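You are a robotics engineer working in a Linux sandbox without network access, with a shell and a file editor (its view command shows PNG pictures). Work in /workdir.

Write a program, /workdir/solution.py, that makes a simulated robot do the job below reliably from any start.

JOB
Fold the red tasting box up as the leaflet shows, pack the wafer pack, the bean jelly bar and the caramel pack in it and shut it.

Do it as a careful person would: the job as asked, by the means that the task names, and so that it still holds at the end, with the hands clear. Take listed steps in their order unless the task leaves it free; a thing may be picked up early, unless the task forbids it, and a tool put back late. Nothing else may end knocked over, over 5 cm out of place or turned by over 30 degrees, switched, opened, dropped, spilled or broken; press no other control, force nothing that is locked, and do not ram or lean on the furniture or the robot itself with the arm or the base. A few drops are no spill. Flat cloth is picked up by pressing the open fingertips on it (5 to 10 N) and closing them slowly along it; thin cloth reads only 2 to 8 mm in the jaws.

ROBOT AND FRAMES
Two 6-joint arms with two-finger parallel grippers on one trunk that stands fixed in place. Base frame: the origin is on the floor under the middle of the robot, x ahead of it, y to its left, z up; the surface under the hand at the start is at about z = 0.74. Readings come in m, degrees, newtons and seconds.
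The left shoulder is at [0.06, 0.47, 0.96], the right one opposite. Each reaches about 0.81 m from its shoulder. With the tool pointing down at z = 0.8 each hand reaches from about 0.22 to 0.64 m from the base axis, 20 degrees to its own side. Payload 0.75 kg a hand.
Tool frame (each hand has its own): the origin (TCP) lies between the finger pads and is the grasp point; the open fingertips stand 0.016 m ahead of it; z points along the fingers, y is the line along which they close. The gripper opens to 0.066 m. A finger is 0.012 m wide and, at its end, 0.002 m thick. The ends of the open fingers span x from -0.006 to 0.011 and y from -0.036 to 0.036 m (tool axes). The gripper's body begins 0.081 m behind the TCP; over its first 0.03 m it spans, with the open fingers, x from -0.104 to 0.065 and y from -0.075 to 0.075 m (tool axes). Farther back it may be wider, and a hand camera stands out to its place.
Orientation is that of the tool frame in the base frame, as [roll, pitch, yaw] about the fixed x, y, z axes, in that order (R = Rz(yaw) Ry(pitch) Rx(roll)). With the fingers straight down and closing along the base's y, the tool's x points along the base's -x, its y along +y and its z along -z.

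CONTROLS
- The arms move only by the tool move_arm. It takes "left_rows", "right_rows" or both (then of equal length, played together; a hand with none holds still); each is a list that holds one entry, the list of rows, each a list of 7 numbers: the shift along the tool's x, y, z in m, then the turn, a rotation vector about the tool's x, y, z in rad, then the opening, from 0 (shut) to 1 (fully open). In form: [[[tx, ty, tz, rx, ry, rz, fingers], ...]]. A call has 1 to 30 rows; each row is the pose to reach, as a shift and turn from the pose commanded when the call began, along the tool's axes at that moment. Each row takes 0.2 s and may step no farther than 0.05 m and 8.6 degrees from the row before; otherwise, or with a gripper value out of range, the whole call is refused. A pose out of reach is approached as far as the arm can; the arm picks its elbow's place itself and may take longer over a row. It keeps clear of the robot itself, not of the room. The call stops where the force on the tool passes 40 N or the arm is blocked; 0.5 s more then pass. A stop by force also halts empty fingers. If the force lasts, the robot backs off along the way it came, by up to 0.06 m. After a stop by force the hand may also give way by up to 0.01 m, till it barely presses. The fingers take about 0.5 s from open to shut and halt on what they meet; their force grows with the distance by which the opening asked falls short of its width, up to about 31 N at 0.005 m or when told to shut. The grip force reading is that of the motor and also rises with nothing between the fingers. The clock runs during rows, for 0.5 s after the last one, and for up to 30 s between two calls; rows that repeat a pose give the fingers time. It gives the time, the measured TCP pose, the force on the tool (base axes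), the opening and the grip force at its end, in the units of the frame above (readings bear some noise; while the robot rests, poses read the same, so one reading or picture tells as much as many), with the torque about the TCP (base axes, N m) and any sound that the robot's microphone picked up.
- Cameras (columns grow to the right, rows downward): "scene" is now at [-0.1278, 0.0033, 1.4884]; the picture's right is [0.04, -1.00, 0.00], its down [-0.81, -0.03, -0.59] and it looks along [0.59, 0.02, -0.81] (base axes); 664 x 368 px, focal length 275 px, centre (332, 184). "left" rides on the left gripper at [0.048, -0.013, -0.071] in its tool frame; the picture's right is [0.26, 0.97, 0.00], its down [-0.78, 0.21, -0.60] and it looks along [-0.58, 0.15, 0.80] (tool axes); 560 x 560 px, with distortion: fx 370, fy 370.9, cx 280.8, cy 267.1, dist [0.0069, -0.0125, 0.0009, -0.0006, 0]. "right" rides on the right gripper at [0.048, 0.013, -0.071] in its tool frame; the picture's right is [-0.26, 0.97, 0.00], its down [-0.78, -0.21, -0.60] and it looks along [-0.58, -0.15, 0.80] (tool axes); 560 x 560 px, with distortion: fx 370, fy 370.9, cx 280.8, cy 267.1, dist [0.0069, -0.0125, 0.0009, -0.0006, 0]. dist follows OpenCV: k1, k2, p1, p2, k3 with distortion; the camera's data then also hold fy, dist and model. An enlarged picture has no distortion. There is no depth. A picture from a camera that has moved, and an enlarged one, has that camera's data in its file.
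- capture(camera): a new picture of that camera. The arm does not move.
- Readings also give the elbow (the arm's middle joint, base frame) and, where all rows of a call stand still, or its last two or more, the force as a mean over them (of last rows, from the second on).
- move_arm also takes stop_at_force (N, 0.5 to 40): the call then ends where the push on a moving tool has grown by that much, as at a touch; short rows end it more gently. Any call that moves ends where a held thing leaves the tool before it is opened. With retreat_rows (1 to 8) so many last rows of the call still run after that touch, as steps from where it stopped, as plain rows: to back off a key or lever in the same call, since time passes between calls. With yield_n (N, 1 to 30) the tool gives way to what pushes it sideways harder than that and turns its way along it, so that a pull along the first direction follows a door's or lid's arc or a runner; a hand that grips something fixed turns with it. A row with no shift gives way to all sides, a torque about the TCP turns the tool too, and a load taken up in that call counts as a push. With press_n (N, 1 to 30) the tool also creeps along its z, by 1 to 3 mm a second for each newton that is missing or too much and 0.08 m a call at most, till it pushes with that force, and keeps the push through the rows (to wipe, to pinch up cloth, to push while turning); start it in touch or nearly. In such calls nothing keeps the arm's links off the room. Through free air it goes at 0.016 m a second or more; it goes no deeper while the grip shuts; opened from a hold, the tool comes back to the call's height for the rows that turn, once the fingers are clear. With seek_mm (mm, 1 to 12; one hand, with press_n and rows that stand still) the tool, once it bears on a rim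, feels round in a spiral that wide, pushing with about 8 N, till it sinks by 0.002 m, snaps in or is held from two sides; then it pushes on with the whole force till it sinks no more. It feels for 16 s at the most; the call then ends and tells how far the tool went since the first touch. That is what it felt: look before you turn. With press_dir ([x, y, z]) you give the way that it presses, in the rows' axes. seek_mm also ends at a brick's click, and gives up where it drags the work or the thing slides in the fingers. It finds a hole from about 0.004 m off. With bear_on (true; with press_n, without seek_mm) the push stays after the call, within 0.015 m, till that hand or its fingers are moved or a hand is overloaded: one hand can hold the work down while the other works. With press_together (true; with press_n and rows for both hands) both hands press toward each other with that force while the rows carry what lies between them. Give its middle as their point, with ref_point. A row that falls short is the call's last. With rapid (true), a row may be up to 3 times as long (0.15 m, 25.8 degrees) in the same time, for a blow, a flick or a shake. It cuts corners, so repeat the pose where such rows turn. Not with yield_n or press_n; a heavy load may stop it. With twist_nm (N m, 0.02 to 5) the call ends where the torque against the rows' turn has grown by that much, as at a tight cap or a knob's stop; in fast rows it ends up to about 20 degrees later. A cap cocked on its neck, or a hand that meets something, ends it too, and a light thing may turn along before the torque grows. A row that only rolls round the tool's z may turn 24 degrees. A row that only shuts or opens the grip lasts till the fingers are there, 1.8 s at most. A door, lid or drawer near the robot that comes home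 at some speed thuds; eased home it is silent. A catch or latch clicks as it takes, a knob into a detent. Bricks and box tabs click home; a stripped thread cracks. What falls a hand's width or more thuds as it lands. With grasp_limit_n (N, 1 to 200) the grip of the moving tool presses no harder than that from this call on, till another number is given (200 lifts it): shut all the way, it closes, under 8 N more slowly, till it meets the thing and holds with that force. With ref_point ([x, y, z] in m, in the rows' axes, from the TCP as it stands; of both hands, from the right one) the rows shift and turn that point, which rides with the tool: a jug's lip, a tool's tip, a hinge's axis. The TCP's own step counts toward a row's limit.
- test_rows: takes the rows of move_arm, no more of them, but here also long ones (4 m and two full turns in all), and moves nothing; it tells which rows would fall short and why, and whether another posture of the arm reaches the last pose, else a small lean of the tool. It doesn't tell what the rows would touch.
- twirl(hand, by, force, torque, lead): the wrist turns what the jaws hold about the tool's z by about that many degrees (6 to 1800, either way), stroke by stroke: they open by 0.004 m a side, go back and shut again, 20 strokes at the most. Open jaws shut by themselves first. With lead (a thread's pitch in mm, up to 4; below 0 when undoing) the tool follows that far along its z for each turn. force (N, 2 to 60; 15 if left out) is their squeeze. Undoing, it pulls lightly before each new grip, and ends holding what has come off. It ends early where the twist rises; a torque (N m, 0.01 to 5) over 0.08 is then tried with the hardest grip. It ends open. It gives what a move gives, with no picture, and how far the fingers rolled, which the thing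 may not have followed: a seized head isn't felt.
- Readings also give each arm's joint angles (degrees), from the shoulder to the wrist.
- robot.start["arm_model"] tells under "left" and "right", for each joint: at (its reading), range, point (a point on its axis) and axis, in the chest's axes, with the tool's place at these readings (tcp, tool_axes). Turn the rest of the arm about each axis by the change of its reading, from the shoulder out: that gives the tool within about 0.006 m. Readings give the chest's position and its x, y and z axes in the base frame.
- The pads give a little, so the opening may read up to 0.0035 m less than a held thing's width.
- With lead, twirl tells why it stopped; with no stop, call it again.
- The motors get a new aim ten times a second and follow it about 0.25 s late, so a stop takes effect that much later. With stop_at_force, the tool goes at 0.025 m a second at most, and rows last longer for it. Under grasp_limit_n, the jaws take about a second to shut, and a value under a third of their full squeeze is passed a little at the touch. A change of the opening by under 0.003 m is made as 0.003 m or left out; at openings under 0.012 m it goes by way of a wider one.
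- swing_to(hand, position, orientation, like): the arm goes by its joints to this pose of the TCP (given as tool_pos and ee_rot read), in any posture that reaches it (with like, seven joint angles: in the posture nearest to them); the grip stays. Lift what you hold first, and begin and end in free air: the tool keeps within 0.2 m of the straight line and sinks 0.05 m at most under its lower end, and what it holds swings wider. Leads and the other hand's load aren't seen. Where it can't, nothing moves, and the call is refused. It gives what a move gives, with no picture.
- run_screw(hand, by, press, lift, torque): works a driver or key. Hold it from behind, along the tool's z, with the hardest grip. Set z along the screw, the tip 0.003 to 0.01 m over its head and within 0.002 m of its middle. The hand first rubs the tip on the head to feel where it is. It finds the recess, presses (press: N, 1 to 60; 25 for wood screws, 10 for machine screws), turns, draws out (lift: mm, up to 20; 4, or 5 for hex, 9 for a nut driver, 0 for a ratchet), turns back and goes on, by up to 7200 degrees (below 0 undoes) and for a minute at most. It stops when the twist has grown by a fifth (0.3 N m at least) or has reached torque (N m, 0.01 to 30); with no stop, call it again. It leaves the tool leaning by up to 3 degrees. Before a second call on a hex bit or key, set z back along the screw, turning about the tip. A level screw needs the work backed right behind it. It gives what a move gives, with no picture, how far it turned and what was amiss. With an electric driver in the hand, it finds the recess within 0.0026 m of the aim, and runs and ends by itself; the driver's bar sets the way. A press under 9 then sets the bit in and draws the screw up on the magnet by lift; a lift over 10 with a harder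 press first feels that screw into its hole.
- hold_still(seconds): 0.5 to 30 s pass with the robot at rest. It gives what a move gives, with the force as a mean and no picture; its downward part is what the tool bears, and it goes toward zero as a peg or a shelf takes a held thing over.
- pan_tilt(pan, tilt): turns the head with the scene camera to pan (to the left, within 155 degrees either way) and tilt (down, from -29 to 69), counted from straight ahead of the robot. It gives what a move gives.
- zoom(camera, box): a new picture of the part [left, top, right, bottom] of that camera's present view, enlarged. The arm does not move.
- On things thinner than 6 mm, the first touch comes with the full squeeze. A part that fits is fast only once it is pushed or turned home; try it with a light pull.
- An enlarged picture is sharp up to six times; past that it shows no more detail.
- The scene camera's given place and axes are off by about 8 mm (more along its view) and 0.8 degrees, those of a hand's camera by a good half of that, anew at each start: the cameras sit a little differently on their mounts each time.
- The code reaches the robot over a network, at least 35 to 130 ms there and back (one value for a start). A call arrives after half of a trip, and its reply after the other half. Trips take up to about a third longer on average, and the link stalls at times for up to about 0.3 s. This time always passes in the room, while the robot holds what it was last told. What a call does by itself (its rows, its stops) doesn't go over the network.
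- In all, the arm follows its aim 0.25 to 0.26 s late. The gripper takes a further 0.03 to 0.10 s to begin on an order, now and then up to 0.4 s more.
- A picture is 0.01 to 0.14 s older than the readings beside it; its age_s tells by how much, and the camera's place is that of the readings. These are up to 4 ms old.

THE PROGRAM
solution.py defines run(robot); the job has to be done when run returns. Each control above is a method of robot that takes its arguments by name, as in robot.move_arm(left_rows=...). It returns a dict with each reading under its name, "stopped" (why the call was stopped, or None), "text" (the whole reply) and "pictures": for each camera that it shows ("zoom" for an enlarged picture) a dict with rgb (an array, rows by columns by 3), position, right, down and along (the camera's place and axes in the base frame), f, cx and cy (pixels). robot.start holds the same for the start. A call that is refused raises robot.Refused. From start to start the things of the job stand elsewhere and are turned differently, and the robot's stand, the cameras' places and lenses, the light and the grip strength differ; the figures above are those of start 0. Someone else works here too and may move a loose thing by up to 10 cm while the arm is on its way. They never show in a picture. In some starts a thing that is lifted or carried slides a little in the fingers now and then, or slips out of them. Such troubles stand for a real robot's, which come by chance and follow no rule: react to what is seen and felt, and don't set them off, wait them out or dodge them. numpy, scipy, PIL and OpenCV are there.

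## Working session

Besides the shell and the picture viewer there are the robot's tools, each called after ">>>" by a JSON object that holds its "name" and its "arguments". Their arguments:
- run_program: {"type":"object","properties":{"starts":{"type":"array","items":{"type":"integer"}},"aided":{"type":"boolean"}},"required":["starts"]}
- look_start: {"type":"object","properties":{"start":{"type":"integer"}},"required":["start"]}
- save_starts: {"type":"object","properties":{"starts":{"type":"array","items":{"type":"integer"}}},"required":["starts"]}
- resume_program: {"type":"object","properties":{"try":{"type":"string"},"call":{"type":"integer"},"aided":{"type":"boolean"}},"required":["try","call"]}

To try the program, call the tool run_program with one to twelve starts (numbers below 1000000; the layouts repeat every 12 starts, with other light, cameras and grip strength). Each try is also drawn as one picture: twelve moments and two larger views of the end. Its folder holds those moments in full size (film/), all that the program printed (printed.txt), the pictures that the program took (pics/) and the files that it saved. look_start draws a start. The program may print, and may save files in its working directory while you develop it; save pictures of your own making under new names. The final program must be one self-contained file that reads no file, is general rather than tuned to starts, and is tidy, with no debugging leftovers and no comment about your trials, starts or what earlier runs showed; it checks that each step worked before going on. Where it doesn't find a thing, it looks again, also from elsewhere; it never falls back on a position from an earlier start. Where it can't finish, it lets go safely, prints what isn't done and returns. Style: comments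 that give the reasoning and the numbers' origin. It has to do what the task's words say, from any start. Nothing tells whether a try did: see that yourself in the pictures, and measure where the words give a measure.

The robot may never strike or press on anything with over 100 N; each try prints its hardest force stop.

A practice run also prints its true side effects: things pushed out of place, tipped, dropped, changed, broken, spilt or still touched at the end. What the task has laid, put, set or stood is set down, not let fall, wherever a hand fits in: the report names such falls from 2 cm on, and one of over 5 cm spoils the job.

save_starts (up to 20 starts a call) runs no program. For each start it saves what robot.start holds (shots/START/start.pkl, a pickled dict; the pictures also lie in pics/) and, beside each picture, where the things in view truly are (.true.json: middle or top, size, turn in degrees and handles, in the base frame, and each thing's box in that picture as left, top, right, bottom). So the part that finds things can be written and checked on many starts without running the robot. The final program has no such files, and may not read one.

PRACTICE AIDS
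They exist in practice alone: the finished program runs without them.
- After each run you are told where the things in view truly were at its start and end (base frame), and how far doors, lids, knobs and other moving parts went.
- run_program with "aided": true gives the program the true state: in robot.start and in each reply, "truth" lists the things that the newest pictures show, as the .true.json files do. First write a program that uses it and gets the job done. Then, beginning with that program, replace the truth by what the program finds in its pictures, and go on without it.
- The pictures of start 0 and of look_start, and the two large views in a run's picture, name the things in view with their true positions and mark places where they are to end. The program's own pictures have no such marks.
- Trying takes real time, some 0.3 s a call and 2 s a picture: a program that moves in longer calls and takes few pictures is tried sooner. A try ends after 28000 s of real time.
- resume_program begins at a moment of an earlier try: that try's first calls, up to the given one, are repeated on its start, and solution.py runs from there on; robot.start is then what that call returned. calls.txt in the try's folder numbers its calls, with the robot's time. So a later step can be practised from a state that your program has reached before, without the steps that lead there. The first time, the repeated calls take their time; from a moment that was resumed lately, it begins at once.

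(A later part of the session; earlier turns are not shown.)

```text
truly, at the start (base frame, m): red tasting box middle [0.473, -0.003, 0.741], turned 2.0 degrees; wafer pack middle [0.492, -0.274, 0.75], turned -8.0 degrees; red tasting box inside top [0.473, -0.001, 0.743], turned 2.0 degrees; bean jelly bar middle [0.348, -0.263, 0.75], turned 17.0 degrees; caramel pack middle [0.549, 0.433, 0.749], turned -29.0 degrees; red tasting box left front ear middle [0.36, -0.114, 0.741], turned to -0.0 degrees (shut 90.0, open 0.0); red tasting box left back ear middle [0.353, 0.099, 0.741], turned to 0.0 degrees (shut 90.0, open 0.0); red tasting box left lid wing middle [0.36, 0.204, 0.741], turned to 0.0 degrees (shut 90.0, open 0.0); red tasting box left side middle [0.356, -0.007, 0.741], turned to 0.0 degrees (shut 90.0, open 0.0); red tasting box wall top middle [0.477, -0.137, 0.741], turned to -0.0 degrees (shut 90.0, open 0.0); red tasting box front wall middle [0.476, -0.109, 0.741], turned to -0.0 degrees (shut 90.0, open 0.0); red tasting box inner wall middle [0.478, -0.165, 0.741], turned to 0.0 degrees (shut 90.0, open 0.0); red tasting box back wall middle [0.469, 0.103, 0.741], turned to -0.0 degrees (shut 90.0, open 0.0); red tasting box lid middle [0.466, 0.204, 0.741], turned to 0.0 degrees (shut 90.0, open 0.0); red tasting box lid flap middle [0.463, 0.3, 0.741], turned to 0.0 degrees (shut 90.0, open 0.0); red tasting box right lid wing middle [0.572, 0.21, 0.741], turned to 0.0 degrees (shut 90.0, open 0.0)
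truly, at the end (base frame, m): red tasting box middle [0.387, 0.007, 0.741], turned 1.0 degrees; short divider middle [0.307, -0.47, 0.762], turned -90.0 degrees; short divider middle [0.343, -0.47, 0.762], turned -90.0 degrees; short divider middle [0.379, -0.47, 0.762], turned -90.0 degrees; short divider stand middle [0.343, -0.47, 0.748], turned -90.0 degrees; clear cover middle [0.52, -0.47, 0.775], turned -90.0 degrees; long divider middle [0.317, -0.76, 0.762], turned -90.0 degrees; long divider middle [0.353, -0.76, 0.762], turned -90.0 degrees; long divider stand middle [0.335, -0.76, 0.748], turned -90.0 degrees; wooden gift tray middle [0.5, -0.76, 0.757], turned -90.0 degrees; red tasting box wall top middle [0.389, -0.071, 0.791], turned to 79.9 degrees (shut 90.0, open 0.0)
truly, parts that move: red tasting box left front ear turns from 90 (shut) to 0 (open) degrees: -0 at the start, -35.3 to 146 on the way, 89.6 at the end; red tasting box left back ear turns from 90 (shut) to 0 (open) degrees: 0 at the start, -35.3 to 146.2 on the way, 89.4 at the end; red tasting box left lid wing turns from 90 (shut) to 0 (open) degrees: 0 at the start, 0 to 159.4 on the way, 89.6 at the end; red tasting box left side turns from 90 (shut) to 0 (open) degrees: 0 at the start, 0 to 148.4 on the way, 89.7 at the end; red tasting box wall top turns from 90 (shut) to 0 (open) degrees: -0 at the start, -0.1 to 98 on the way, 79.9 at the end; red tasting box front wall turns from 90 (shut) to 0 (open) degrees: -0 at the start, -0.1 to 90.6 on the way, 89.5 at the end; red tasting box inner wall turns from 90 (shut) to 0 (open) degrees: 0 at the start, 0 to 111.3 on the way, 99.1 at the end; red tasting box back wall turns from 90 (shut) to 0 (open) degrees: -0 at the start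, -2.3 to 90.5 on the way, 87.6 at the end
The box is folded, packed and shut.
extra: {'shift': 5}

start 241: the program ran to its end; ended at 1067 s after 538 calls; force stops 0; side effects: none; picture: runs/082_start241/film.png
truly, at the start (base frame, m): red tasting box middle [0.407, -0.027, 0.741], turned -1.0 degrees; wafer pack middle [0.614, -0.233, 0.75], turned -3.0 degrees; red tasting box inside top [0.407, -0.025, 0.743], turned -1.0 degrees; bean jelly bar middle [0.329, -0.254, 0.75], turned -39.0 degrees; caramel pack middle [0.553, 0.384, 0.749], turned 27.0 degrees; red tasting box left back ear middle [0.292, 0.08, 0.741], turned to 0.0 degrees (shut 90.0, open 0.0); red tasting box back wall middle [0.408, 0.079, 0.741], turned to -0.0 degrees (shut 90.0, open 0.0); red tasting box left lid wing middle [0.304, 0.185, 0.741], turned to 0.0 degrees (shut 90.0, open 0.0); red tasting box lid middle [0.41, 0.18, 0.741], turned to 0.0 degrees (shut 90.0, open 0.0); red tasting box left side middle [0.291, -0.026, 0.741], turned to 0.0 degrees (shut 90.0, open 0.0); red tasting box inner wall middle [0.405, -0.189, 0.741], turned to 0.0 degrees (shut 90.0, open 0.0); red tasting box wall top middle [0.405, -0.161, 0.741], turned to -0.0 degrees (shut 90.0, open 0.0); red tasting box front wall middle [0.406, -0.133, 0.741], turned to -0.0 degrees (shut 90.0, open 0.0); red tasting box left front ear middle [0.29, -0.133, 0.741], turned to -0.0 degrees (shut 90.0, open 0.0); red tasting box right back ear middle [0.524, 0.077, 0.741], turned to 0.0 degrees (shut 90.0, open 0.0); red tasting box right lid wing middle [0.516, 0.182, 0.741], turned to 0.0 degrees (shut 90.0, open 0.0)
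truly, at the end (base frame, m): red tasting box middle [0.378, 0.01, 0.741], turned 0.0 degrees; red tasting box inside top [0.378, 0.012, 0.743], turned 0.0 degrees; bean jelly bar middle [0.372, 0.015, 0.753], turned 92.0 degrees; short divider middle [0.307, -0.47, 0.762], turned -90.0 degrees; short divider middle [0.343, -0.47, 0.762], turned -90.0 degrees; short divider middle [0.379, -0.47, 0.762], turned -90.0 degrees; short divider stand middle [0.343, -0.47, 0.748], turned -90.0 degrees; clear cover middle [0.52, -0.47, 0.775], turned -90.0 degrees; long divider middle [0.317, -0.76, 0.762], turned -90.0 degrees; long divider middle [0.353, -0.76, 0.762], turned -90.0 degrees; long divider stand middle [0.335, -0.76, 0.748], turned -90.0 degrees; red tasting box wall top middle [0.378, -0.068, 0.791], turned to 79.6 degrees (shut 90.0, open 0.0); red tasting box left back ear middle [0.314, 0.089, 0.766], turned to 89.5 degrees (shut 90.0, open 0.0); wooden gift tray middle [0.5, -0.76, 0.757], turned -90.0 degrees; red tasting box back wall middle [0.378, 0.093, 0.766], turned to 87.9 degrees (shut 90.0, open 0.0)
truly, parts that move: red tasting box left back ear turns from 90 (shut) to 0 (open) degrees: 0 at the start, -50.1 to 146.6 on the way, 89.5 at the end; red tasting box back wall turns from 90 (shut) to 0 (open) degrees: -0 at the start, -2.2 to 90.5 on the way, 87.9 at the end; red tasting box left lid wing turns from 90 (shut) to 0 (open) degrees: 0 at the start, -0.1 to 156.2 on the way, 89.2 at the end; red tasting box lid turns from 90 (shut) to 0 (open) degrees: 0 at the start, -1.4 to 94.6 on the way, 94.6 at the end; red tasting box left side turns from 90 (shut) to 0 (open) degrees: 0 at the start, 0 to 152.2 on the way, 89.9 at the end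; red tasting box inner wall turns from 90 (shut) to 0 (open) degrees: 0 at the start, -0.4 to 110.5 on the way, 99.4 at the end; red tasting box wall top turns from 90 (shut) to 0 (open) degrees: -0 at the start, -0.1 to 97.6 on the way, 79.6 at the end; red tasting box front wall turns from 90 (shut) to 0 (open) degrees: -0 at the start, -0.1 to 90.6 on the way, 89.5 at the end
The box is folded, packed and shut.
extra: {'fold_side': 7}

start 242: the program ran to its end; ended at 1081 s after 572 calls; force stops 1, the hardest at 40 N; side effects: none; picture: runs/082_start242/film.png
truly, at the start (base frame, m): red tasting box middle [0.452, 0.098, 0.741], turned 0.0 degrees; wafer pack middle [0.537, -0.266, 0.75], turned 5.0 degrees; red tasting box inside top [0.452, 0.1, 0.743], turned 0.0 degrees; bean jelly bar middle [0.379, -0.227, 0.75], turned -17.0 degrees; caramel pack middle [0.451, 0.53, 0.749], turned 34.0 degrees; red tasting box left front ear middle [0.336, -0.009, 0.741], turned to -0.0 degrees (shut 90.0, open 0.0); red tasting box inner wall middle [0.452, -0.063, 0.741], turned to 0.0 degrees (shut 90.0, open 0.0); red tasting box wall top middle [0.452, -0.036, 0.741], turned to -0.0 degrees (shut 90.0, open 0.0); red tasting box left side middle [0.336, 0.098, 0.741], turned to 0.0 degrees (shut 90.0, open 0.0); red tasting box left back ear middle [0.336, 0.204, 0.741], turned to 0.0 degrees (shut 90.0, open 0.0); red tasting box front wall middle [0.452, -0.008, 0.741], turned to -0.0 degrees (shut 90.0, open 0.0); red tasting box back wall middle [0.452, 0.205, 0.741], turned to -0.0 degrees (shut 90.0, open 0.0); red tasting box left lid wing middle [0.346, 0.309, 0.741], turned to 0.0 degrees (shut 90.0, open 0.0); red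 tasting box lid middle [0.451, 0.306, 0.741], turned to 0.0 degrees (shut 90.0, open 0.0); red tasting box right front ear middle [0.568, -0.009, 0.741], turned to -0.0 degrees (shut 90.0, open 0.0); red tasting box right side middle [0.568, 0.099, 0.741], turned to 0.0 degrees (shut 90.0, open 0.0)
truly, at the end (base frame, m): red tasting box middle [0.386, 0.021, 0.741], turned 1.0 degrees; caramel pack middle [0.431, 0.023, 0.752], turned -89.0 degrees; short divider middle [0.307, -0.47, 0.762], turned -90.0 degrees; short divider middle [0.343, -0.47, 0.762], turned -90.0 degrees; short divider middle [0.379, -0.47, 0.762], turned -90.0 degrees; short divider stand middle [0.343, -0.47, 0.748], turned -90.0 degrees; clear cover middle [0.52, -0.47, 0.775], turned -90.0 degrees; long divider middle [0.317, -0.76, 0.762], turned -90.0 degrees; long divider middle [0.353, -0.76, 0.762], turned -90.0 degrees; long divider stand middle [0.335, -0.76, 0.748], turned -90.0 degrees; red tasting box left back ear middle [0.321, 0.098, 0.766], turned to 89.5 degrees (shut 90.0, open 0.0); wooden gift tray middle [0.5, -0.76, 0.757], turned -90.0 degrees; red tasting box back wall middle [0.385, 0.103, 0.766], turned to 88.4 degrees (shut 90.0, open 0.0)
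truly, parts that move: red tasting box left front ear turns from 90 (shut) to 0 (open) degrees: -0 at the start, -31.1 to 145.4 on the way, 89.6 at the end; red tasting box inner wall turns from 90 (shut) to 0 (open) degrees: 0 at the start, 0 to 110.1 on the way, 99.2 at the end; red tasting box wall top turns from 90 (shut) to 0 (open) degrees: -0 at the start, -0.1 to 97.9 on the way, 79.8 at the end; red tasting box left side turns from 90 (shut) to 0 (open) degrees: 0 at the start, 0 to 147.4 on the way, 89.6 at the end; red tasting box left back ear turns from 90 (shut) to 0 (open) degrees: 0 at the start, -31 to 147.6 on the way, 89.5 at the end; red tasting box front wall turns from 90 (shut) to 0 (open) degrees: -0 at the start, -0 to 90.6 on the way, 89.5 at the end; red tasting box back wall turns from 90 (shut) to 0 (open) degrees: -0 at the start, -1.9 to 90.5 on the way, 88.4 at the end; red tasting box left lid wing turns from 90 (shut) to 0 (open) degrees: 0 at the start, -0.7 to 160.5 on the way, 89.8 at the end
fold_side: stopped in row 2 (left hand): the force on the tool passed its limit at 40 N (the readings are from after the stop); the commanded pose is now the measured one; looking again
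The box is folded, packed and shut.
extra: {'shift': 6, 'roll_front': 2, 'put_in': 4}

start 243: the program ran to its end; ended at 1311 s after 724 calls; force stops 1, the hardest at 46 N; side effects: none; picture: runs/082_start243/film.png
truly, at the start (base frame, m): red tasting box middle [0.426, 0.019, 0.741], turned 23.0 degrees; wafer pack middle [0.552, -0.27, 0.75], turned 4.0 degrees; red tasting box inside top [0.426, 0.021, 0.743], turned 23.0 degrees; bean jelly bar middle [0.394, -0.242, 0.75], turned -25.0 degrees; caramel pack middle [0.487, 0.396, 0.749], turned -10.0 degrees; red tasting box left front ear middle [0.36, -0.125, 0.741], turned to -0.0 degrees (shut 90.0, open 0.0); red tasting box inner wall middle [0.488, -0.13, 0.741], turned to -0.0 degrees (shut 90.0, open 0.0); red tasting box wall top middle [0.478, -0.105, 0.741], turned to -0.0 degrees (shut 90.0, open 0.0); red tasting box front wall middle [0.467, -0.079, 0.741], turned to -0.0 degrees (shut 90.0, open 0.0); red tasting box left side middle [0.319, -0.025, 0.741], turned to 0.0 degrees (shut 90.0, open 0.0); red tasting box lid middle [0.347, 0.21, 0.741], turned to -0.0 degrees (shut 90.0, open 0.0); red tasting box back wall middle [0.386, 0.117, 0.741], turned to -0.0 degrees (shut 90.0, open 0.0); red tasting box left lid wing middle [0.248, 0.173, 0.741], turned to 0.0 degrees (shut 90.0, open 0.0); red tasting box left back ear middle [0.279, 0.072, 0.741], turned to 0.0 degrees (shut 90.0, open 0.0); red tasting box lid flap middle [0.31, 0.3, 0.741], turned to 0.0 degrees (shut 90.0, open 0.0); red tasting box right lid wing middle [0.443, 0.254, 0.741], turned to 0.0 degrees (shut 90.0, open 0.0)
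truly, at the end (base frame, m): red tasting box middle [0.369, 0.031, 0.741], turned 0.0 degrees; wafer pack middle [0.331, 0.036, 0.753], turned 89.0 degrees; red tasting box inside top [0.369, 0.033, 0.743], turned 0.0 degrees; bean jelly bar middle [0.388, 0.036, 0.753], turned 95.0 degrees; short divider middle [0.307, -0.47, 0.762], turned -90.0 degrees; short divider middle [0.343, -0.47, 0.762], turned -90.0 degrees; short divider middle [0.379, -0.47, 0.762], turned -90.0 degrees; short divider stand middle [0.343, -0.47, 0.748], turned -90.0 degrees; clear cover middle [0.52, -0.47, 0.775], turned -90.0 degrees; long divider middle [0.317, -0.76, 0.762], turned -90.0 degrees; long divider middle [0.353, -0.76, 0.762], turned -90.0 degrees; long divider stand middle [0.335, -0.76, 0.748], turned -90.0 degrees; red tasting box left back ear middle [0.306, 0.11, 0.766], turned to 89.6 degrees (shut 90.0, open 0.0); red tasting box back wall middle [0.37, 0.113, 0.766], turned to 89.6 degrees (shut 90.0, open 0.0); wooden gift tray middle [0.5, -0.76, 0.757], turned -90.0 degrees
truly, parts that move: red tasting box left front ear turns from 90 (shut) to 0 (open) degrees: -0 at the start, -50.2 to 147.2 on the way, 89.6 at the end; red tasting box inner wall turns from 90 (shut) to 0 (open) degrees: -0 at the start, -0 to 111 on the way, 98.2 at the end; red tasting box wall top turns from 90 (shut) to 0 (open) degrees: -0 at the start, -0.1 to 97.2 on the way, 80.9 at the end; red tasting box front wall turns from 90 (shut) to 0 (open) degrees: -0 at the start, -0.1 to 90.6 on the way, 89.5 at the end; red tasting box left side turns from 90 (shut) to 0 (open) degrees: 0 at the start, 0 to 152.2 on the way, 89.5 at the end; red tasting box lid turns from 90 (shut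) to 0 (open) degrees: -0 at the start, -1.7 to 92.9 on the way, 92.9 at the end; red tasting box back wall turns from 90 (shut) to 0 (open) degrees: -0 at the start, -2 to 90.5 on the way, 89.6 at the end; red tasting box left lid wing turns from 90 (shut) to 0 (open) degrees: 0 at the start, 0 to 161.4 on the way, 90 at the end
put_in: the bean jelly bar has been moved; looking again
put_in: the right hand has missed its grip; looking again
put_in: stopped in row 1 (right hand): the force on the tool passed its limit at 46 N (the readings are from after the stop); the commanded pose is now the measured one; looking again
put_in: the box has been moved; looking again
The box is folded, packed and shut.
extra: {'shift': 5, 'put_in': 12}

start 244: the program ran to its end; ended at 1033 s after 538 calls; force stops 0; side effects: none; picture: runs/082_start244/film.png
truly, at the start (base frame, m): red tasting box middle [0.427, 0.09, 0.741], turned 20.0 degrees; wafer pack middle [0.466, -0.214, 0.75], turned 3.0 degrees; red tasting box inside top [0.426, 0.092, 0.743], turned 20.0 degrees; bean jelly bar middle [0.321, -0.263, 0.75], turned 3.0 degrees; caramel pack middle [0.577, 0.488, 0.749], turned 0.0 degrees; red tasting box lid middle [0.357, 0.285, 0.741], turned to 0.0 degrees (shut 90.0, open 0.0); red tasting box back wall middle [0.391, 0.19, 0.741], turned to -0.0 degrees (shut 90.0, open 0.0); red tasting box left lid wing middle [0.256, 0.252, 0.741], turned to 0.0 degrees (shut 90.0, open 0.0); red tasting box left back ear middle [0.282, 0.15, 0.741], turned to 0.0 degrees (shut 90.0, open 0.0); red tasting box right lid wing middle [0.455, 0.324, 0.741], turned to 0.0 degrees (shut 90.0, open 0.0); red tasting box lid flap middle [0.324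, 0.376, 0.741], turned to 0.0 degrees (shut 90.0, open 0.0); red tasting box right back ear middle [0.5, 0.229, 0.741], turned to 0.0 degrees (shut 90.0, open 0.0); red tasting box left front ear middle [0.354, -0.05, 0.741], turned to -0.0 degrees (shut 90.0, open 0.0); red tasting box left side middle [0.318, 0.051, 0.741], turned to 0.0 degrees (shut 90.0, open 0.0); red tasting box right side middle [0.536, 0.129, 0.741], turned to 0.0 degrees (shut 90.0, open 0.0); red tasting box front wall middle [0.463, -0.01, 0.741], turned to -0.0 degrees (shut 90.0, open 0.0)
truly, at the end (base frame, m): red tasting box middle [0.381, 0.015, 0.741], turned 1.0 degrees; bean jelly bar middle [0.378, 0.024, 0.753], turned 91.0 degrees; short divider middle [0.307, -0.47, 0.762], turned -90.0 degrees; short divider middle [0.343, -0.47, 0.762], turned -90.0 degrees; short divider middle [0.379, -0.47, 0.762], turned -90.0 degrees; short divider stand middle [0.343, -0.47, 0.748], turned -90.0 degrees; clear cover middle [0.52, -0.47, 0.775], turned -90.0 degrees; long divider middle [0.317, -0.76, 0.762], turned -90.0 degrees; long divider middle [0.353, -0.76, 0.762], turned -90.0 degrees; long divider stand middle [0.335, -0.76, 0.748], turned -90.0 degrees; red tasting box left back ear middle [0.316, 0.093, 0.766], turned to 89.4 degrees (shut 90.0, open 0.0); red tasting box back wall middle [0.38, 0.098, 0.766], turned to 87.6 degrees (shut 90.0, open 0.0); wooden gift tray middle [0.5, -0.76, 0.757], turned -90.0 degrees; red tasting box wall top middle [0.382, -0.064, 0.791], turned to 80.3 degrees (shut 90.0, open 0.0)
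truly, parts that move: red tasting box lid turns from 90 (shut) to 0 (open) degrees: 0 at the start, -1.9 to 95 on the way, 94.9 at the end; red tasting box back wall turns from 90 (shut) to 0 (open) degrees: -0 at the start, -2.7 to 90.5 on the way, 87.6 at the end; red tasting box left lid wing turns from 90 (shut) to 0 (open) degrees: 0 at the start, 0 to 159.8 on the way, 89.9 at the end; red tasting box left back ear turns from 90 (shut) to 0 (open) degrees: 0 at the start, -48.4 to 146.7 on the way, 89.4 at the end; red tasting box right lid wing turns from 90 (shut) to 0 (open) degrees: 0 at the start, -0.4 to 151.1 on the way, 89.9 at the end; red tasting box lid flap turns from 90 (shut) to 0 (open) degrees: 0 at the start, -11.5 to 127.7 on the way, 84.9 at the end; red tasting box right back ear turns from 90 (shut) to 0 (open) degrees: 0 at the start, -28.8 to 147.5 on the way, 89.4 at the end; red tasting box left front ear turns from 90 (shut) to 0 (open) degrees: -0 at the start, -48.5 to 146.7 on the way, 89.6 at the end
The box is folded, packed and shut.
extra: {'shift': 6}

start 245: the program ran to its end; ended at 1001 s after 510 calls; force stops 0; side effects: none; picture: runs/082_start245/film.png
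truly, at the start (base frame, m): red tasting box middle [0.399, 0.015, 0.741], turned -6.0 degrees; wafer pack middle [0.604, -0.245, 0.75], turned 32.0 degrees; red tasting box inside top [0.399, 0.017, 0.743], turned -6.0 degrees; bean jelly bar middle [0.367, -0.227, 0.75], turned -24.0 degrees; caramel pack middle [0.348, 0.454, 0.749], turned -6.0 degrees; red tasting box lid middle [0.421, 0.221, 0.741], turned to 0.0 degrees (shut 90.0, open 0.0); red tasting box back wall middle [0.41, 0.121, 0.741], turned to -0.0 degrees (shut 90.0, open 0.0); red tasting box left lid wing middle [0.316, 0.235, 0.741], turned to 0.0 degrees (shut 90.0, open 0.0); red tasting box left back ear middle [0.295, 0.132, 0.741], turned to 0.0 degrees (shut 90.0, open 0.0); red tasting box lid flap middle [0.43, 0.317, 0.741], turned to 0.0 degrees (shut 90.0, open 0.0); red tasting box right lid wing middle [0.526, 0.214, 0.741], turned to 0.0 degrees (shut 90.0, open 0.0); red tasting box right back ear middle [0.525, 0.108, 0.741], turned to 0.0 degrees (shut 90.0, open 0.0); red tasting box left side middle [0.284, 0.027, 0.741], turned to 0.0 degrees (shut 90.0, open 0.0); red tasting box left front ear middle [0.273, -0.08, 0.741], turned to -0.0 degrees (shut 90.0, open 0.0); red tasting box right side middle [0.515, 0.003, 0.741], turned to 0.0 degrees (shut 90.0, open 0.0); red tasting box wall top middle [0.385, -0.118, 0.741], turned to -0.0 degrees (shut 90.0, open 0.0)
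truly, at the end (base frame, m): red tasting box middle [0.38, 0.0, 0.741], turned 2.0 degrees; red tasting box inside top [0.38, 0.001, 0.743], turned 2.0 degrees; bean jelly bar middle [0.373, 0.003, 0.753], turned 93.0 degrees; short divider middle [0.307, -0.47, 0.762], turned -90.0 degrees; short divider middle [0.343, -0.47, 0.762], turned -90.0 degrees; short divider middle [0.379, -0.47, 0.762], turned -90.0 degrees; short divider stand middle [0.343, -0.47, 0.748], turned -90.0 degrees; clear cover middle [0.52, -0.47, 0.775], turned -90.0 degrees; long divider middle [0.317, -0.76, 0.762], turned -90.0 degrees; long divider middle [0.353, -0.76, 0.762], turned -90.0 degrees; long divider stand middle [0.335, -0.76, 0.748], turned -90.0 degrees; red tasting box wall top middle [0.383, -0.079, 0.791], turned to 83.1 degrees (shut 90.0, open 0.0); red tasting box left front ear middle [0.321, -0.081, 0.766], turned to 89.6 degrees (shut 90.0, open 0.0); wooden gift tray middle [0.5, -0.76, 0.757], turned -90.0 degrees; red tasting box front wall middle [0.383, -0.082, 0.766], turned to 89.5 degrees (shut 90.0, open 0.0)
truly, parts that move: red tasting box lid turns from 90 (shut) to 0 (open) degrees: 0 at the start, -3.8 to 93.8 on the way, 93.8 at the end; red tasting box back wall turns from 90 (shut) to 0 (open) degrees: -0 at the start, -2 to 90.5 on the way, 88.6 at the end; red tasting box left lid wing turns from 90 (shut) to 0 (open) degrees: 0 at the start, 0 to 159.5 on the way, 89.8 at the end; red tasting box left back ear turns from 90 (shut) to 0 (open) degrees: 0 at the start, -51.7 to 146 on the way, 89.5 at the end; red tasting box lid flap turns from 90 (shut) to 0 (open) degrees: 0 at the start, -10.1 to 127.2 on the way, 86.1 at the end;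 red tasting box right lid wing turns from 90 (shut) to 0 (open) degrees: 0 at the start, -0.4 to 150.8 on the way, 89.9 at the end; red tasting box right back ear turns from 90 (shut) to 0 (open) degrees: 0 at the start, -28.1 to 146.5 on the way, 89.5 at the end; red tasting box left side turns from 90 (shut) to 0 (open) degrees: 0 at the start, 0 to 152.6 on the way, 89.7 at the end
The box is folded, packed and shut.
extra: {}

start 246: the program ran to its end; ended at 1003 s after 523 calls; force stops 0; side effects: none; picture: runs/082_start246/film.png
truly, at the start (base frame, m): red tasting box middle [0.391, 0.013, 0.741], turned -5.0 degrees; wafer pack middle [0.537, -0.281, 0.75], turned 23.0 degrees; red tasting box inside top [0.391, 0.015, 0.743], turned -5.0 degrees; bean jelly bar middle [0.369, -0.228, 0.75], turned -17.0 degrees; caramel pack middle [0.39, 0.424, 0.749], turned 25.0 degrees; red tasting box inner wall middle [0.378, -0.148, 0.741], turned to 0.0 degrees (shut 90.0, open 0.0); red tasting box left back ear middle [0.284, 0.128, 0.741], turned to 0.0 degrees (shut 90.0, open 0.0); red tasting box back wall middle [0.399, 0.119, 0.741], turned to -0.0 degrees (shut 90.0, open 0.0); red tasting box wall top middle [0.38, -0.121, 0.741], turned to -0.0 degrees (shut 90.0, open 0.0); red tasting box front wall middle [0.382, -0.093, 0.741], turned to -0.0 degrees (shut 90.0, open 0.0); red tasting box left side middle [0.275, 0.023, 0.741], turned to 0.0 degrees (shut 90.0, open 0.0); red tasting box left lid wing middle [0.303, 0.231, 0.741], turned to 0.0 degrees (shut 90.0, open 0.0); red tasting box lid middle [0.408, 0.22, 0.741], turned to 0.0 degrees (shut 90.0, open 0.0); red tasting box left front ear middle [0.266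, -0.085, 0.741], turned to -0.0 degrees (shut 90.0, open 0.0); red tasting box right front ear middle [0.498, -0.104, 0.741], turned to -0.0 degrees (shut 90.0, open 0.0); red tasting box right back ear middle [0.515, 0.109, 0.741], turned to 0.0 degrees (shut 90.0, open 0.0)
truly, at the end (base frame, m): red tasting box middle [0.382, 0.017, 0.741], turned 2.0 degrees; red tasting box inside top [0.382, 0.019, 0.743], turned 2.0 degrees; bean jelly bar middle [0.376, 0.024, 0.753], turned 93.0 degrees; short divider middle [0.307, -0.47, 0.762], turned -90.0 degrees; short divider middle [0.343, -0.47, 0.762], turned -90.0 degrees; short divider middle [0.379, -0.47, 0.762], turned -90.0 degrees; short divider stand middle [0.343, -0.47, 0.748], turned -90.0 degrees; clear cover middle [0.52, -0.47, 0.775], turned -90.0 degrees; long divider middle [0.317, -0.76, 0.762], turned -90.0 degrees; long divider middle [0.353, -0.76, 0.762], turned -90.0 degrees; long divider stand middle [0.335, -0.76, 0.748], turned -90.0 degrees; red tasting box left back ear middle [0.315, 0.094, 0.766], turned to 89.5 degrees (shut 90.0, open 0.0); red tasting box back wall middle [0.379, 0.099, 0.766], turned to 88.7 degrees (shut 90.0, open 0.0); wooden gift tray middle [0.5, -0.76, 0.757], turned -90.0 degrees; red tasting box wall top middle [0.385, -0.061, 0.791], turned to 80.4 degrees (shut 90.0, open 0.0)
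truly, parts that move: red tasting box inner wall turns from 90 (shut) to 0 (open) degrees: 0 at the start, 0 to 110.5 on the way, 98.6 at the end; red tasting box left back ear turns from 90 (shut) to 0 (open) degrees: 0 at the start, -47.1 to 146.3 on the way, 89.5 at the end; red tasting box back wall turns from 90 (shut) to 0 (open) degrees: -0 at the start, -2.2 to 90.5 on the way, 88.7 at the end; red tasting box wall top turns from 90 (shut) to 0 (open) degrees: -0 at the start, -0.1 to 97.4 on the way, 80.4 at the end; red tasting box front wall turns from 90 (shut) to 0 (open) degrees: -0 at the start, -0.1 to 90.5 on the way, 89.5 at the end; red tasting box left side turns from 90 (shut) to 0 (open) degrees: 0 at the start, 0 to 151.3 on the way, 89.7 at the end; red tasting box left lid wing turns from 90 (shut) to 0 (open) degrees: 0 at the start, 0 to 157.4 on the way, 90.5 at the end; red tasting box lid turns from 90 (shut) to 0 (open) degrees: 0 at the start, -4 to 93.8 on the way, 93.8 at the end
The box is folded, packed and shut.
extra: {}

start 247: the program ran to its end; ended at 1072 s after 580 calls; force stops 0; side effects: none; picture: runs/082_start247/film.png
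truly, at the start (base frame, m): red tasting box middle [0.435, 0.021, 0.741], turned 18.0 degrees; wafer pack middle [0.709, -0.142, 0.75], turned 9.0 degrees; red tasting box inside top [0.434, 0.023, 0.743], turned 18.0 degrees; bean jelly bar middle [0.45, -0.267, 0.75], turned 6.0 degrees; caramel pack middle [0.437, 0.456, 0.749], turned 37.0 degrees; red tasting box lid middle [0.37, 0.218, 0.741], turned to -0.0 degrees (shut 90.0, open 0.0); red tasting box back wall middle [0.401, 0.122, 0.741], turned to -0.0 degrees (shut 90.0, open 0.0); red tasting box left lid wing middle [0.268, 0.188, 0.741], turned to 0.0 degrees (shut 90.0, open 0.0); red tasting box right lid wing middle [0.469, 0.254, 0.741], turned to 0.0 degrees (shut 90.0, open 0.0); red tasting box left back ear middle [0.291, 0.085, 0.741], turned to 0.0 degrees (shut 90.0, open 0.0); red tasting box lid flap middle [0.34, 0.31, 0.741], turned to 0.0 degrees (shut 90.0, open 0.0); red tasting box right back ear middle [0.512, 0.158, 0.741], turned to 0.0 degrees (shut 90.0, open 0.0); red tasting box left side middle [0.324, -0.015, 0.741], turned to 0.0 degrees (shut 90.0, open 0.0); red tasting box right side middle [0.545, 0.058, 0.741], turned to 0.0 degrees (shut 90.0, open 0.0); red tasting box left front ear middle [0.358, -0.117, 0.741], turned to -0.0 degrees (shut 90.0, open 0.0); red tasting box front wall middle [0.468, -0.08, 0.741], turned to -0.0 degrees (shut 90.0, open 0.0)
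truly, at the end (base frame, m): red tasting box middle [0.376, 0.012, 0.741], turned 2.0 degrees; red tasting box inside top [0.376, 0.014, 0.743], turned 2.0 degrees; bean jelly bar middle [0.371, 0.02, 0.753], turned 94.0 degrees; short divider middle [0.357, -0.47, 0.762], turned -90.0 degrees; short divider middle [0.393, -0.47, 0.762], turned -90.0 degrees; short divider stand middle [0.393, -0.47, 0.748], turned -90.0 degrees; short divider middle [0.429, -0.47, 0.762], turned -90.0 degrees; clear cover middle [0.57, -0.47, 0.775], turned -90.0 degrees; long divider middle [0.367, -0.76, 0.762], turned -90.0 degrees; long divider middle [0.403, -0.76, 0.762], turned -90.0 degrees; long divider stand middle [0.385, -0.76, 0.748], turned -90.0 degrees; red tasting box wall top middle [0.379, -0.066, 0.791], turned to 80.7 degrees (shut 90.0, open 0.0); red tasting box left back ear middle [0.31, 0.088, 0.766], turned to 89.5 degrees (shut 90.0, open 0.0); red tasting box back wall middle [0.374, 0.095, 0.766], turned to 88.4 degrees (shut 90.0, open 0.0)
truly, parts that move: red tasting box lid turns from 90 (shut) to 0 (open) degrees: -0 at the start, -5.6 to 94 on the way, 94 at the end; red tasting box back wall turns from 90 (shut) to 0 (open) degrees: -0 at the start, -2 to 90.5 on the way, 88.4 at the end; red tasting box left lid wing turns from 90 (shut) to 0 (open) degrees: 0 at the start, 0 to 159 on the way, 89.3 at the end; red tasting box right lid wing turns from 90 (shut) to 0 (open) degrees: 0 at the start, 0 to 152.5 on the way, 90.9 at the end; red tasting box left back ear turns from 90 (shut) to 0 (open) degrees: 0 at the start, -42.1 to 146 on the way, 89.5 at the end; red tasting box lid flap turns from 90 (shut) to 0 (open) degrees: 0 at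 the start, -12.8 to 127.3 on the way, 85.9 at the end; red tasting box right back ear turns from 90 (shut) to 0 (open) degrees: 0 at the start, -29.2 to 147.1 on the way, 89.5 at the end; red tasting box left side turns from 90 (shut) to 0 (open) degrees: 0 at the start, 0 to 150 on the way, 89.6 at the end
put_in: the wafer pack has been moved; looking again
The box is folded, packed and shut.
extra: {'shift': 7, 'fold_side': 7, 'put_in': 4}

start 248: the program ran to its end; ended at 824 s after 418 calls; force stops 0; side effects: none; picture: runs/082_start248/film.png
truly, at the start (base frame, m): red tasting box middle [0.419, 0.088, 0.741], turned 32.0 degrees; wafer pack middle [0.517, -0.252, 0.75], turned 23.0 degrees; red tasting box inside top [0.418, 0.09, 0.743], turned 32.0 degrees; bean jelly bar middle [0.332, -0.246, 0.75], turned 10.0 degrees; caramel pack middle [0.497, 0.413, 0.749], turned 17.0 degrees; red tasting box back wall middle [0.362, 0.178, 0.741], turned to -0.0 degrees (shut 90.0, open 0.0); red tasting box left back ear middle [0.264, 0.116, 0.741], turned to 0.0 degrees (shut 90.0, open 0.0); red tasting box lid middle [0.308, 0.264, 0.741], turned to -0.0 degrees (shut 90.0, open 0.0); red tasting box left side middle [0.321, 0.026, 0.741], turned to 0.0 degrees (shut 90.0, open 0.0); red tasting box left lid wing middle [0.217, 0.21, 0.741], turned to 0.0 degrees (shut 90.0, open 0.0); red tasting box right back ear middle [0.461, 0.239, 0.741], turned to 0.0 degrees (shut 90.0, open 0.0); red tasting box left front ear middle [0.378, -0.065, 0.741], turned to -0.0 degrees (shut 90.0, open 0.0); red tasting box right lid wing middle [0.396, 0.323, 0.741], turned to 0.0 degrees (shut 90.0, open 0.0); red tasting box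 right side middle [0.517, 0.15, 0.741], turned to 0.0 degrees (shut 90.0, open 0.0); red tasting box front wall middle [0.476, -0.002, 0.741], turned to -0.0 degrees (shut 90.0, open 0.0); red tasting box lid flap middle [0.257, 0.345, 0.741], turned to 0.0 degrees (shut 90.0, open 0.0)
truly, at the end (base frame, m): red tasting box middle [0.391, 0.003, 0.741], turned 1.0 degrees; wafer pack middle [0.517, -0.252, 0.75], turned 23.0 degrees; red tasting box inside top [0.391, 0.004, 0.743], turned 1.0 degrees; bean jelly bar middle [0.332, -0.246, 0.75], turned 10.0 degrees; caramel pack middle [0.497, 0.413, 0.749], turned 17.0 degrees; short divider middle [0.307, -0.47, 0.762], turned -90.0 degrees; short divider middle [0.343, -0.47, 0.762], turned -90.0 degrees; short divider middle [0.379, -0.47, 0.762], turned -90.0 degrees; short divider stand middle [0.343, -0.47, 0.748], turned -90.0 degrees; clear cover middle [0.52, -0.47, 0.775], turned -90.0 degrees; red tasting box lid flap middle [0.388, 0.306, 0.742], turned to 0.1 degrees (shut 90.0, open 0.0); red tasting box left lid wing middle [0.283, 0.212, 0.742], turned to 0.3 degrees (shut 90.0, open 0.0); red tasting box lid middle [0.389, 0.21, 0.742], turned to -0.3 degrees (shut 90.0, open 0.0); long divider middle [0.317, -0.76, 0.762], turned -90.0 degrees; long divider middle [0.353, -0.76, 0.762], turned -90.0 degrees; long divider stand middle [0.335, -0.76, 0.748], turned -90.0 degrees
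truly, parts that move: red tasting box back wall turns from 90 (shut) to 0 (open) degrees: -0 at the start, -0.7 to 4 on the way, 0.3 at the end; red tasting box left back ear turns from 90 (shut) to 0 (open) degrees: 0 at the start, -37.8 to 147.2 on the way, 84.9 at the end; red tasting box lid turns from 90 (shut) to 0 (open) degrees: -0 at the start, -0.5 to 0.1 on the way, -0.3 at the end; red tasting box left side turns from 90 (shut) to 0 (open) degrees: 0 at the start, 0 to 149 on the way, 89.2 at the end; red tasting box left lid wing turns from 90 (shut) to 0 (open) degrees: 0 at the start, 0 to 0.4 on the way, 0.3 at the end; red tasting box right back ear turns from 90 (shut) to 0 (open) degrees: 0 at the start, -27.9 to 146.7 on the way, 84.4 at the end; red tasting box left front ear turns from 90 (shut) to 0 (open) degrees: -0 at the start, -37.9 to 145.7 on the way, 86.7 at the end; red tasting box right lid wing turns from 90 (shut) to 0 (open) degrees: 0 at the start, 0 to 0.2 on the way, 0.2 at the end
Stopped: locking the front wall has not worked. Not done: front wall, lid and back wall, packing, shutting.
extra: {'roll_front': 5}
```

```bash
cd /workdir; sed -n '/== raise_front/,$p' runs/082_start248/log.txt | grep -v "park\|^cpu\|window" | sed 's/send<//' | cut -c1-170 | head -70
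```

```text
== raise_front ()
307 swing<enter L e-1,1,-1 w19.9 g0.2 F9 | 380,18,-1.1 
308 swing<enter R e-1,0,0 w34.9 g0.1 F10 | 380,18,-1.0 
309 enter L e-3,2,0 w19.9 g0.0 F3 R e2,-1,1 w45.4 g0.0 F4 | 380,18,-1.0 
311 press L e-2,2,-3 w19.9 g0.2 F26 | 380,18,-1.0 
312 braced L e-1,2,-3 w19.9 g0.1 F30 R e0,1,3 w48.4 g10.1 F17 | 380,18,-1.1 
313 braced L e-1,2,-2 w19.9 g0.0 F29 R e0,-1,-3 w47.5 g7.4 F28 | 380,18,-1.0 rim=10 in=10
314 braced L e-1,2,-2 w19.9 g0.0 F30 R e0,-2,-4 w47.9 g8.2 F30 | 380,18,-1.1 rim=12 in=12
315 braced L e-1,2,-3 w19.9 g0.1 F32 R e0,-2,-3 w48.1 g8.8 F19 | 380,18,-1.1 rim=15 in=15
316 braced L e-1,2,-3 w19.9 g0.1 F32 R e0,-4,-7 w48.3 g9.0 F26 | 381,18,-1.1 
317 braced L e-1,2,-2 w19.9 g0.0 F31 R e0,-3,-5 w48.4 g9.7 F27 | 381,18,-1.1 in=21
318 wait<prise | 381,18,-1.1 rim=14 in=24
319 braced L e-1,2,-3 w19.9 g0.0 F27 R e-1,1,-2 w45.1 g0.4 F10 | 381,18,-1.1 rim=-1 in=6
320 braced L e-1,2,-3 w19.9 g0.1 F26 R e0,0,3 w47.1 g4.6 F25 | 381,18,-1.1 
321 braced L e-1,2,-3 w19.9 g0.1 F29 R e-1,0,-2 w12.7 g0.6 F14 | 381,18,-1.1 N=87 nf=88 ff=88 fr=80 rim=17 in=64
322 wait<sweep | 381,18,-1.1 
323 braced L e-1,2,-3 w19.9 g0.1 F29 R e-2,1,-1 w40.2 g0.0 F5 | 381,18,-1.0 nf=86 ff=86 fr=43 rim=6 in=34
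324 unpress L e4,-1,-1 w19.9 g0.1 F7 | 382,17,-1.0 
## 329 raise_fron>379,17,-1.0 fr=40 rim=18 in=24 ERR rim+12 in-10
== roll_front ()
330 swing<enter L e0,1,-1 w19.9 g0.0 F10 | 382,17,-1.0 
331 swing<enter R e0,0,-1 w40.2 g0.1 F5 | 382,17,-1.0 
332 enter L e0,0,-1 w19.9 g0.0 F4 R e0,-1,-2 w61.1 g0.0 F9 | 382,17,-1.0 
334 press L e-1,1,-2 w19.9 g0.1 F18 | 382,17,-1.0 
335 roll_front R e7,-13,-4 w34.2 g0.8 F15 | 382,18,-1.0 fr=65 rim=5 in=52
336 roll_front L e-1,1,-2 w19.9 g0.0 F3 | 382,17,-1.0 
337 roll_front R e8,-9,2 w3.2 g26.2 F15 | 382,18,-0.8 nf=89 ff=89 fr=87 rim=-1 in=22
338 roll_front L e-1,1,-2 w19.9 g0.0 F18 | 383,18,-0.7 
339 release R e2,-1,4 w66.0 g0.1 F5 | 382,18,-0.6 nf=86 ff=86 fr=48 rim=5 in=42
340 unpress L e0,-1,-1 w19.9 g0.1 F6 | 382,18,-0.6 
## 345 roll_front>380,18,-0.7 fr=46 in=29 ERR rim+15 in-14
== roll_front ()
346 swing<enter L e0,0,-1 w19.9 g0.0 F9 | 382,18,-0.7 
347 swing<enter R e0,-1,0 w66.0 g0.0 F5 | 382,18,-0.6 
348 enter L e0,1,0 w19.9 g0.1 F3 R e-1,0,-1 w61.1 g0.0 F8 | 382,18,-0.6 
350 press L e0,2,-2 w19.9 g0.1 F19 | 382,18,-0.6 
351 roll_front R e6,-14,-5 w34.2 g0.1 F15 | 383,19,-0.5 fr=63 in=51
352 roll_front L e0,3,-2 w19.9 g0.4 F7 | 383,18,-0.3 
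353 roll_front R e7,-8,3 w2.9 g26.5 F12 | 384,20,-0.7 nf=89 ff=89 fr=87 rim=-1 in=19
354 roll_front L e0,1,-2 w19.6 g0.1 F18 | 384,20,-0.7 
355 release R e0,-2,1 w66.0 g0.1 F5 | 384,20,-0.7 nf=86 ff=86 fr=48 rim=5 in=41
356 unpress L e0,0,-1 w19.9 g0.0 F6 | 384,20,-0.7 
## 361 roll_front>381,20,-0.8  ERR rim+13 in-11
== roll_front ()
362 swing<enter L e0,1,0 w19.9 g0.0 F9 | 384,20,-0.7 
363 swing<enter R e0,0,0 w66.0 g0.0 F5 | 384,20,-0.7 
364 enter L e0,1,-1 w19.9 g0.1 F4 R e-1,1,0 w61.1 g0.2 F8 | 384,20,-0.7 
366 press L e-1,1,-2 w19.8 g0.1 F19 | 384,20,-0.7 
367 roll_front R e0,0,-1 w34.9 g2.4 F10 | 382,17,-0.9 N=88 F=88 nf=90 ff=90 fr=90 rim=17 in=132
368 roll_front L e-3,-1,-2 w19.6 g0.1 F2 | 382,16,-0.7 rim=18
369 roll_front R e1,-5,-5 w24.4 g25.2 F3 | 383,13,-0.4 rim=23
370 roll_front L e-3,0,-2 w19.8 g0.1 F16 | 383,14,-0.3 rim=29 in=131
371 roll_front R e1,-5,-6 w13.5 g26.0 F15 | 382,14,-0.3 rim=47 in=126
372 roll_front R e2,-8,-2 w8.3 g26.3 F20 | 382,15,-0.3 rim=60 in=120 bk=2
373 roll_front R e2,-5,-6 w12.2 g26.4 F19 | 383,14,-0.0 rim=56 bk=0
374 roll_front R e2,-7,-3 w8.7 g25.5 F23 | 383,15,0.0 rim=60 bk=1
375 roll_front R e3,-5,-5 w12.3 g26.0 F20 | 383,15,-0.0 rim=56 bk=0
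376 roll_front R e3,-6,3 w9.2 g25.6 F25 | 384,16,0.3 rim=60 bk=3
377 roll_front R e3,-4,-5 w12.3 g26.3 F18 | 384,15,0.3 rim=56 bk=0
378 roll_front R e6,-7,5 w13.2 g26.2 F26 | 385,18,0.8 rim=60 bk=4
379 roll_front R e4,-6,-7 w8.3 g26.2 F19 | 384,16,0.4 bk=0
380 release R e4,-2,2 w66.0 g0.0 F5 | 384,16,0.4 F=88 nf=86 ff=86 fr=52 rim=33 in=75
381 unpress L e1,-1,1 w19.9 g0.0 F6 | 384,16,0.3 
## 386 roll_front>381,16,0.3 F=88 rim=51 in=61 ERR rim+18 in-14
== roll_front ()
387 swing<enter L e0,1,-1 w19.9 g0.0 F9 | 384,16,0.3 
388 swing<enter R e-1,-1,-1 w66.0 g0.0 F5 | 384,16,0.3 
389 enter L e0,2,-1 w19.9 g0.0 F4 R e-1,0,1 w42.9 g0.1 F7 | 384,16,0.3 
391 press L e0,2,-2 w19.9 g0.1 F19 | 384,16,0.3 
392 roll_front R e-1,7,1 w36.6 g15.9 F12 | 384,16,0.3 F=89 nf=89 ff=89 fr=84 rim=21 in=111
```

```bash
cd /workdir; sed -n '/^def raise_front/,/^def tilt\|^def fold_lid_parts/p' src/50_fold.py
```

```text
def raise_front(bench):
    """Push the front wall up by the edge of the inner wall; its three creases share the bend."""
    box = bench.box
    pad, start = Pad(box, "inner", (0, -183.8), -Y, -box.R[:, 0]), angles_of(box, front_at(0, 0, 0))
    stages = [front_at(30, 20, 18), front_at(60, 25, 22), front_at(88, 32, 28)]
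    bench.expect(sprung_back(start, stages[-1]))
    bench.enter_holding("right", pad.at(start, 7, 12), front_holder(box), 19)
    # A crease softens as it is bent, and the rim's has to stay ahead of the inner wall's for
    # the roll. A hard push along the wall would favour the latter, so the pushes are light.
    if pad.slope(start) < 6:
        start = prise(bench, "right", pad, start, front_at(0, 19, 18), 13, 0.7)
    sweep(bench, "right", pad, start, [a for a in stages if a["front"] > start["front"]], 3, most_push=8)
    bench.unpress("left")


def roll_front(bench):
    """Roll the inner wall over the ears with one finger, then squeeze it home with both."""
    box, rig = bench.box, bench.rig
    V = box.R[:, 1]

    def upright(tilt):
        return tool(toward(-Z, -V, tilt), V)

    def rolling(angles):
        # The finger at +y touches the inner wall 42 mm from its crease, and the other one
        # backs the front wall. As the inner wall comes down, the hand straightens and closes.
        state, curl, curls = box.folded(angles), angles["rim"] + angles["inner"], (48, 85, 121, 143, 159)
        tilt = max(-55, np.interp(curl, curls, (-55, -26, -12, -5, 2)) + angles["front"] - 88.5)
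        gap = np.interp(curl, curls, (61, 55, 53, 45, 34)) * MM
        pose = Pose.with_tip(state.at(0, -179.5, 0, "inner"), upright(tilt), gap, 1)
        force = np.interp(sum(angles.values()), (60, 90, 200), (1, 3, 4.5))
        return against(pose, 1, state, "inner").pushing(force * state.frames()["inner"][0][:, 2])

    def squeezing(v, tilt):
        return Pose.with_tip(box.at(0, v, 12), upright(tilt), 0)

    # The creases give way one after another: the front's first, the inner wall's last.
    start = angles_of(box, front_at(0, 0, 0))
    stages = [front_at(88, 26, 22), front_at(88, 60, 25), front_at(88, 95, 26), front_at(89, 97, 45),
              front_at(89, 97, 62)]
    path = [rolling(angles) for a, b in zip(stages, stages[1:]) for angles in steps(a, b, 9)]
    if start["rim"] + start["inner"] < 75:
        path[:0] = map(rolling, [start, *steps(start, stages[0], 9)])
        first = path[0].moved(-0.01 * unit(path[0].force)).pushing(0)
    else:
        # After an earlier try the inner wall hangs low. The outer finger stands the front
        # wall up and keeps it so; with narrower jaws the other does not miss the inner wall.
        path = [Pose.with_tip(pose.tip(-1), pose.R, min(pose.gap, 0.043), -1).pushing(3 * V - 2 * Z)
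                for pose in (rolling(stages[0]), *path)]
        first = path[0].moved(-0.05 * V).pushing(0)
    # A wall that leans has no tab in its slot.
    rig.clicks *= box["front"] > 80
    bench.expect(front_at(52, 52, 60))
    bench.enter_holding("right", first.backed(0.02), front_holder(box), 14)
    rig.move_hand("right", first, *path, step=0.015)
    # The squeeze jolts the box, which must not take the holder's force reading to its limit.
    rig.move_hand("left", front_holder(box).pushing(-8 * Z))
    rig.move_hand("right", *[squeezing(-73, 2).pushing(-4 * V - 3 * Z)] * 3)
    rig.move_hand("left", front_holder(box).pushing(-14 * Z))
    # The doubled wall reads 8 to 22 mm. Its tabs jam on the floor just short of their
    # slots; rocking the wall walks them in.
    if 0.006 < rig.width("right") < 0.028:
        for tilt in (4, 6, 10, 16):
            for rocked in (-12, tilt):
                rig.move_hand("right", *[squeezing(-77, rocked)] * 2, turn=4)
            if rig.clicks >= 2:
                bench.box = bench.expected = box.folded(LOCKED_TRAY)
                break
        rig.move_hand("right", *[squeezing(-77, 0).pushing(-6 * Z)] * 2)
    # A wall that has not locked springs up again, and must not be left leaning on a finger.
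    bench.release("right", 0.026 if rig.clicks >= 2 else FULL_GAP, 0.1)
    bench.unpress("left")


WINGS = ("near wing", "far wing")
LID_BEND = 128      # as far as a pinched wing or flap turns before the hand meets the lid


def fold_lid_parts(bench):
```

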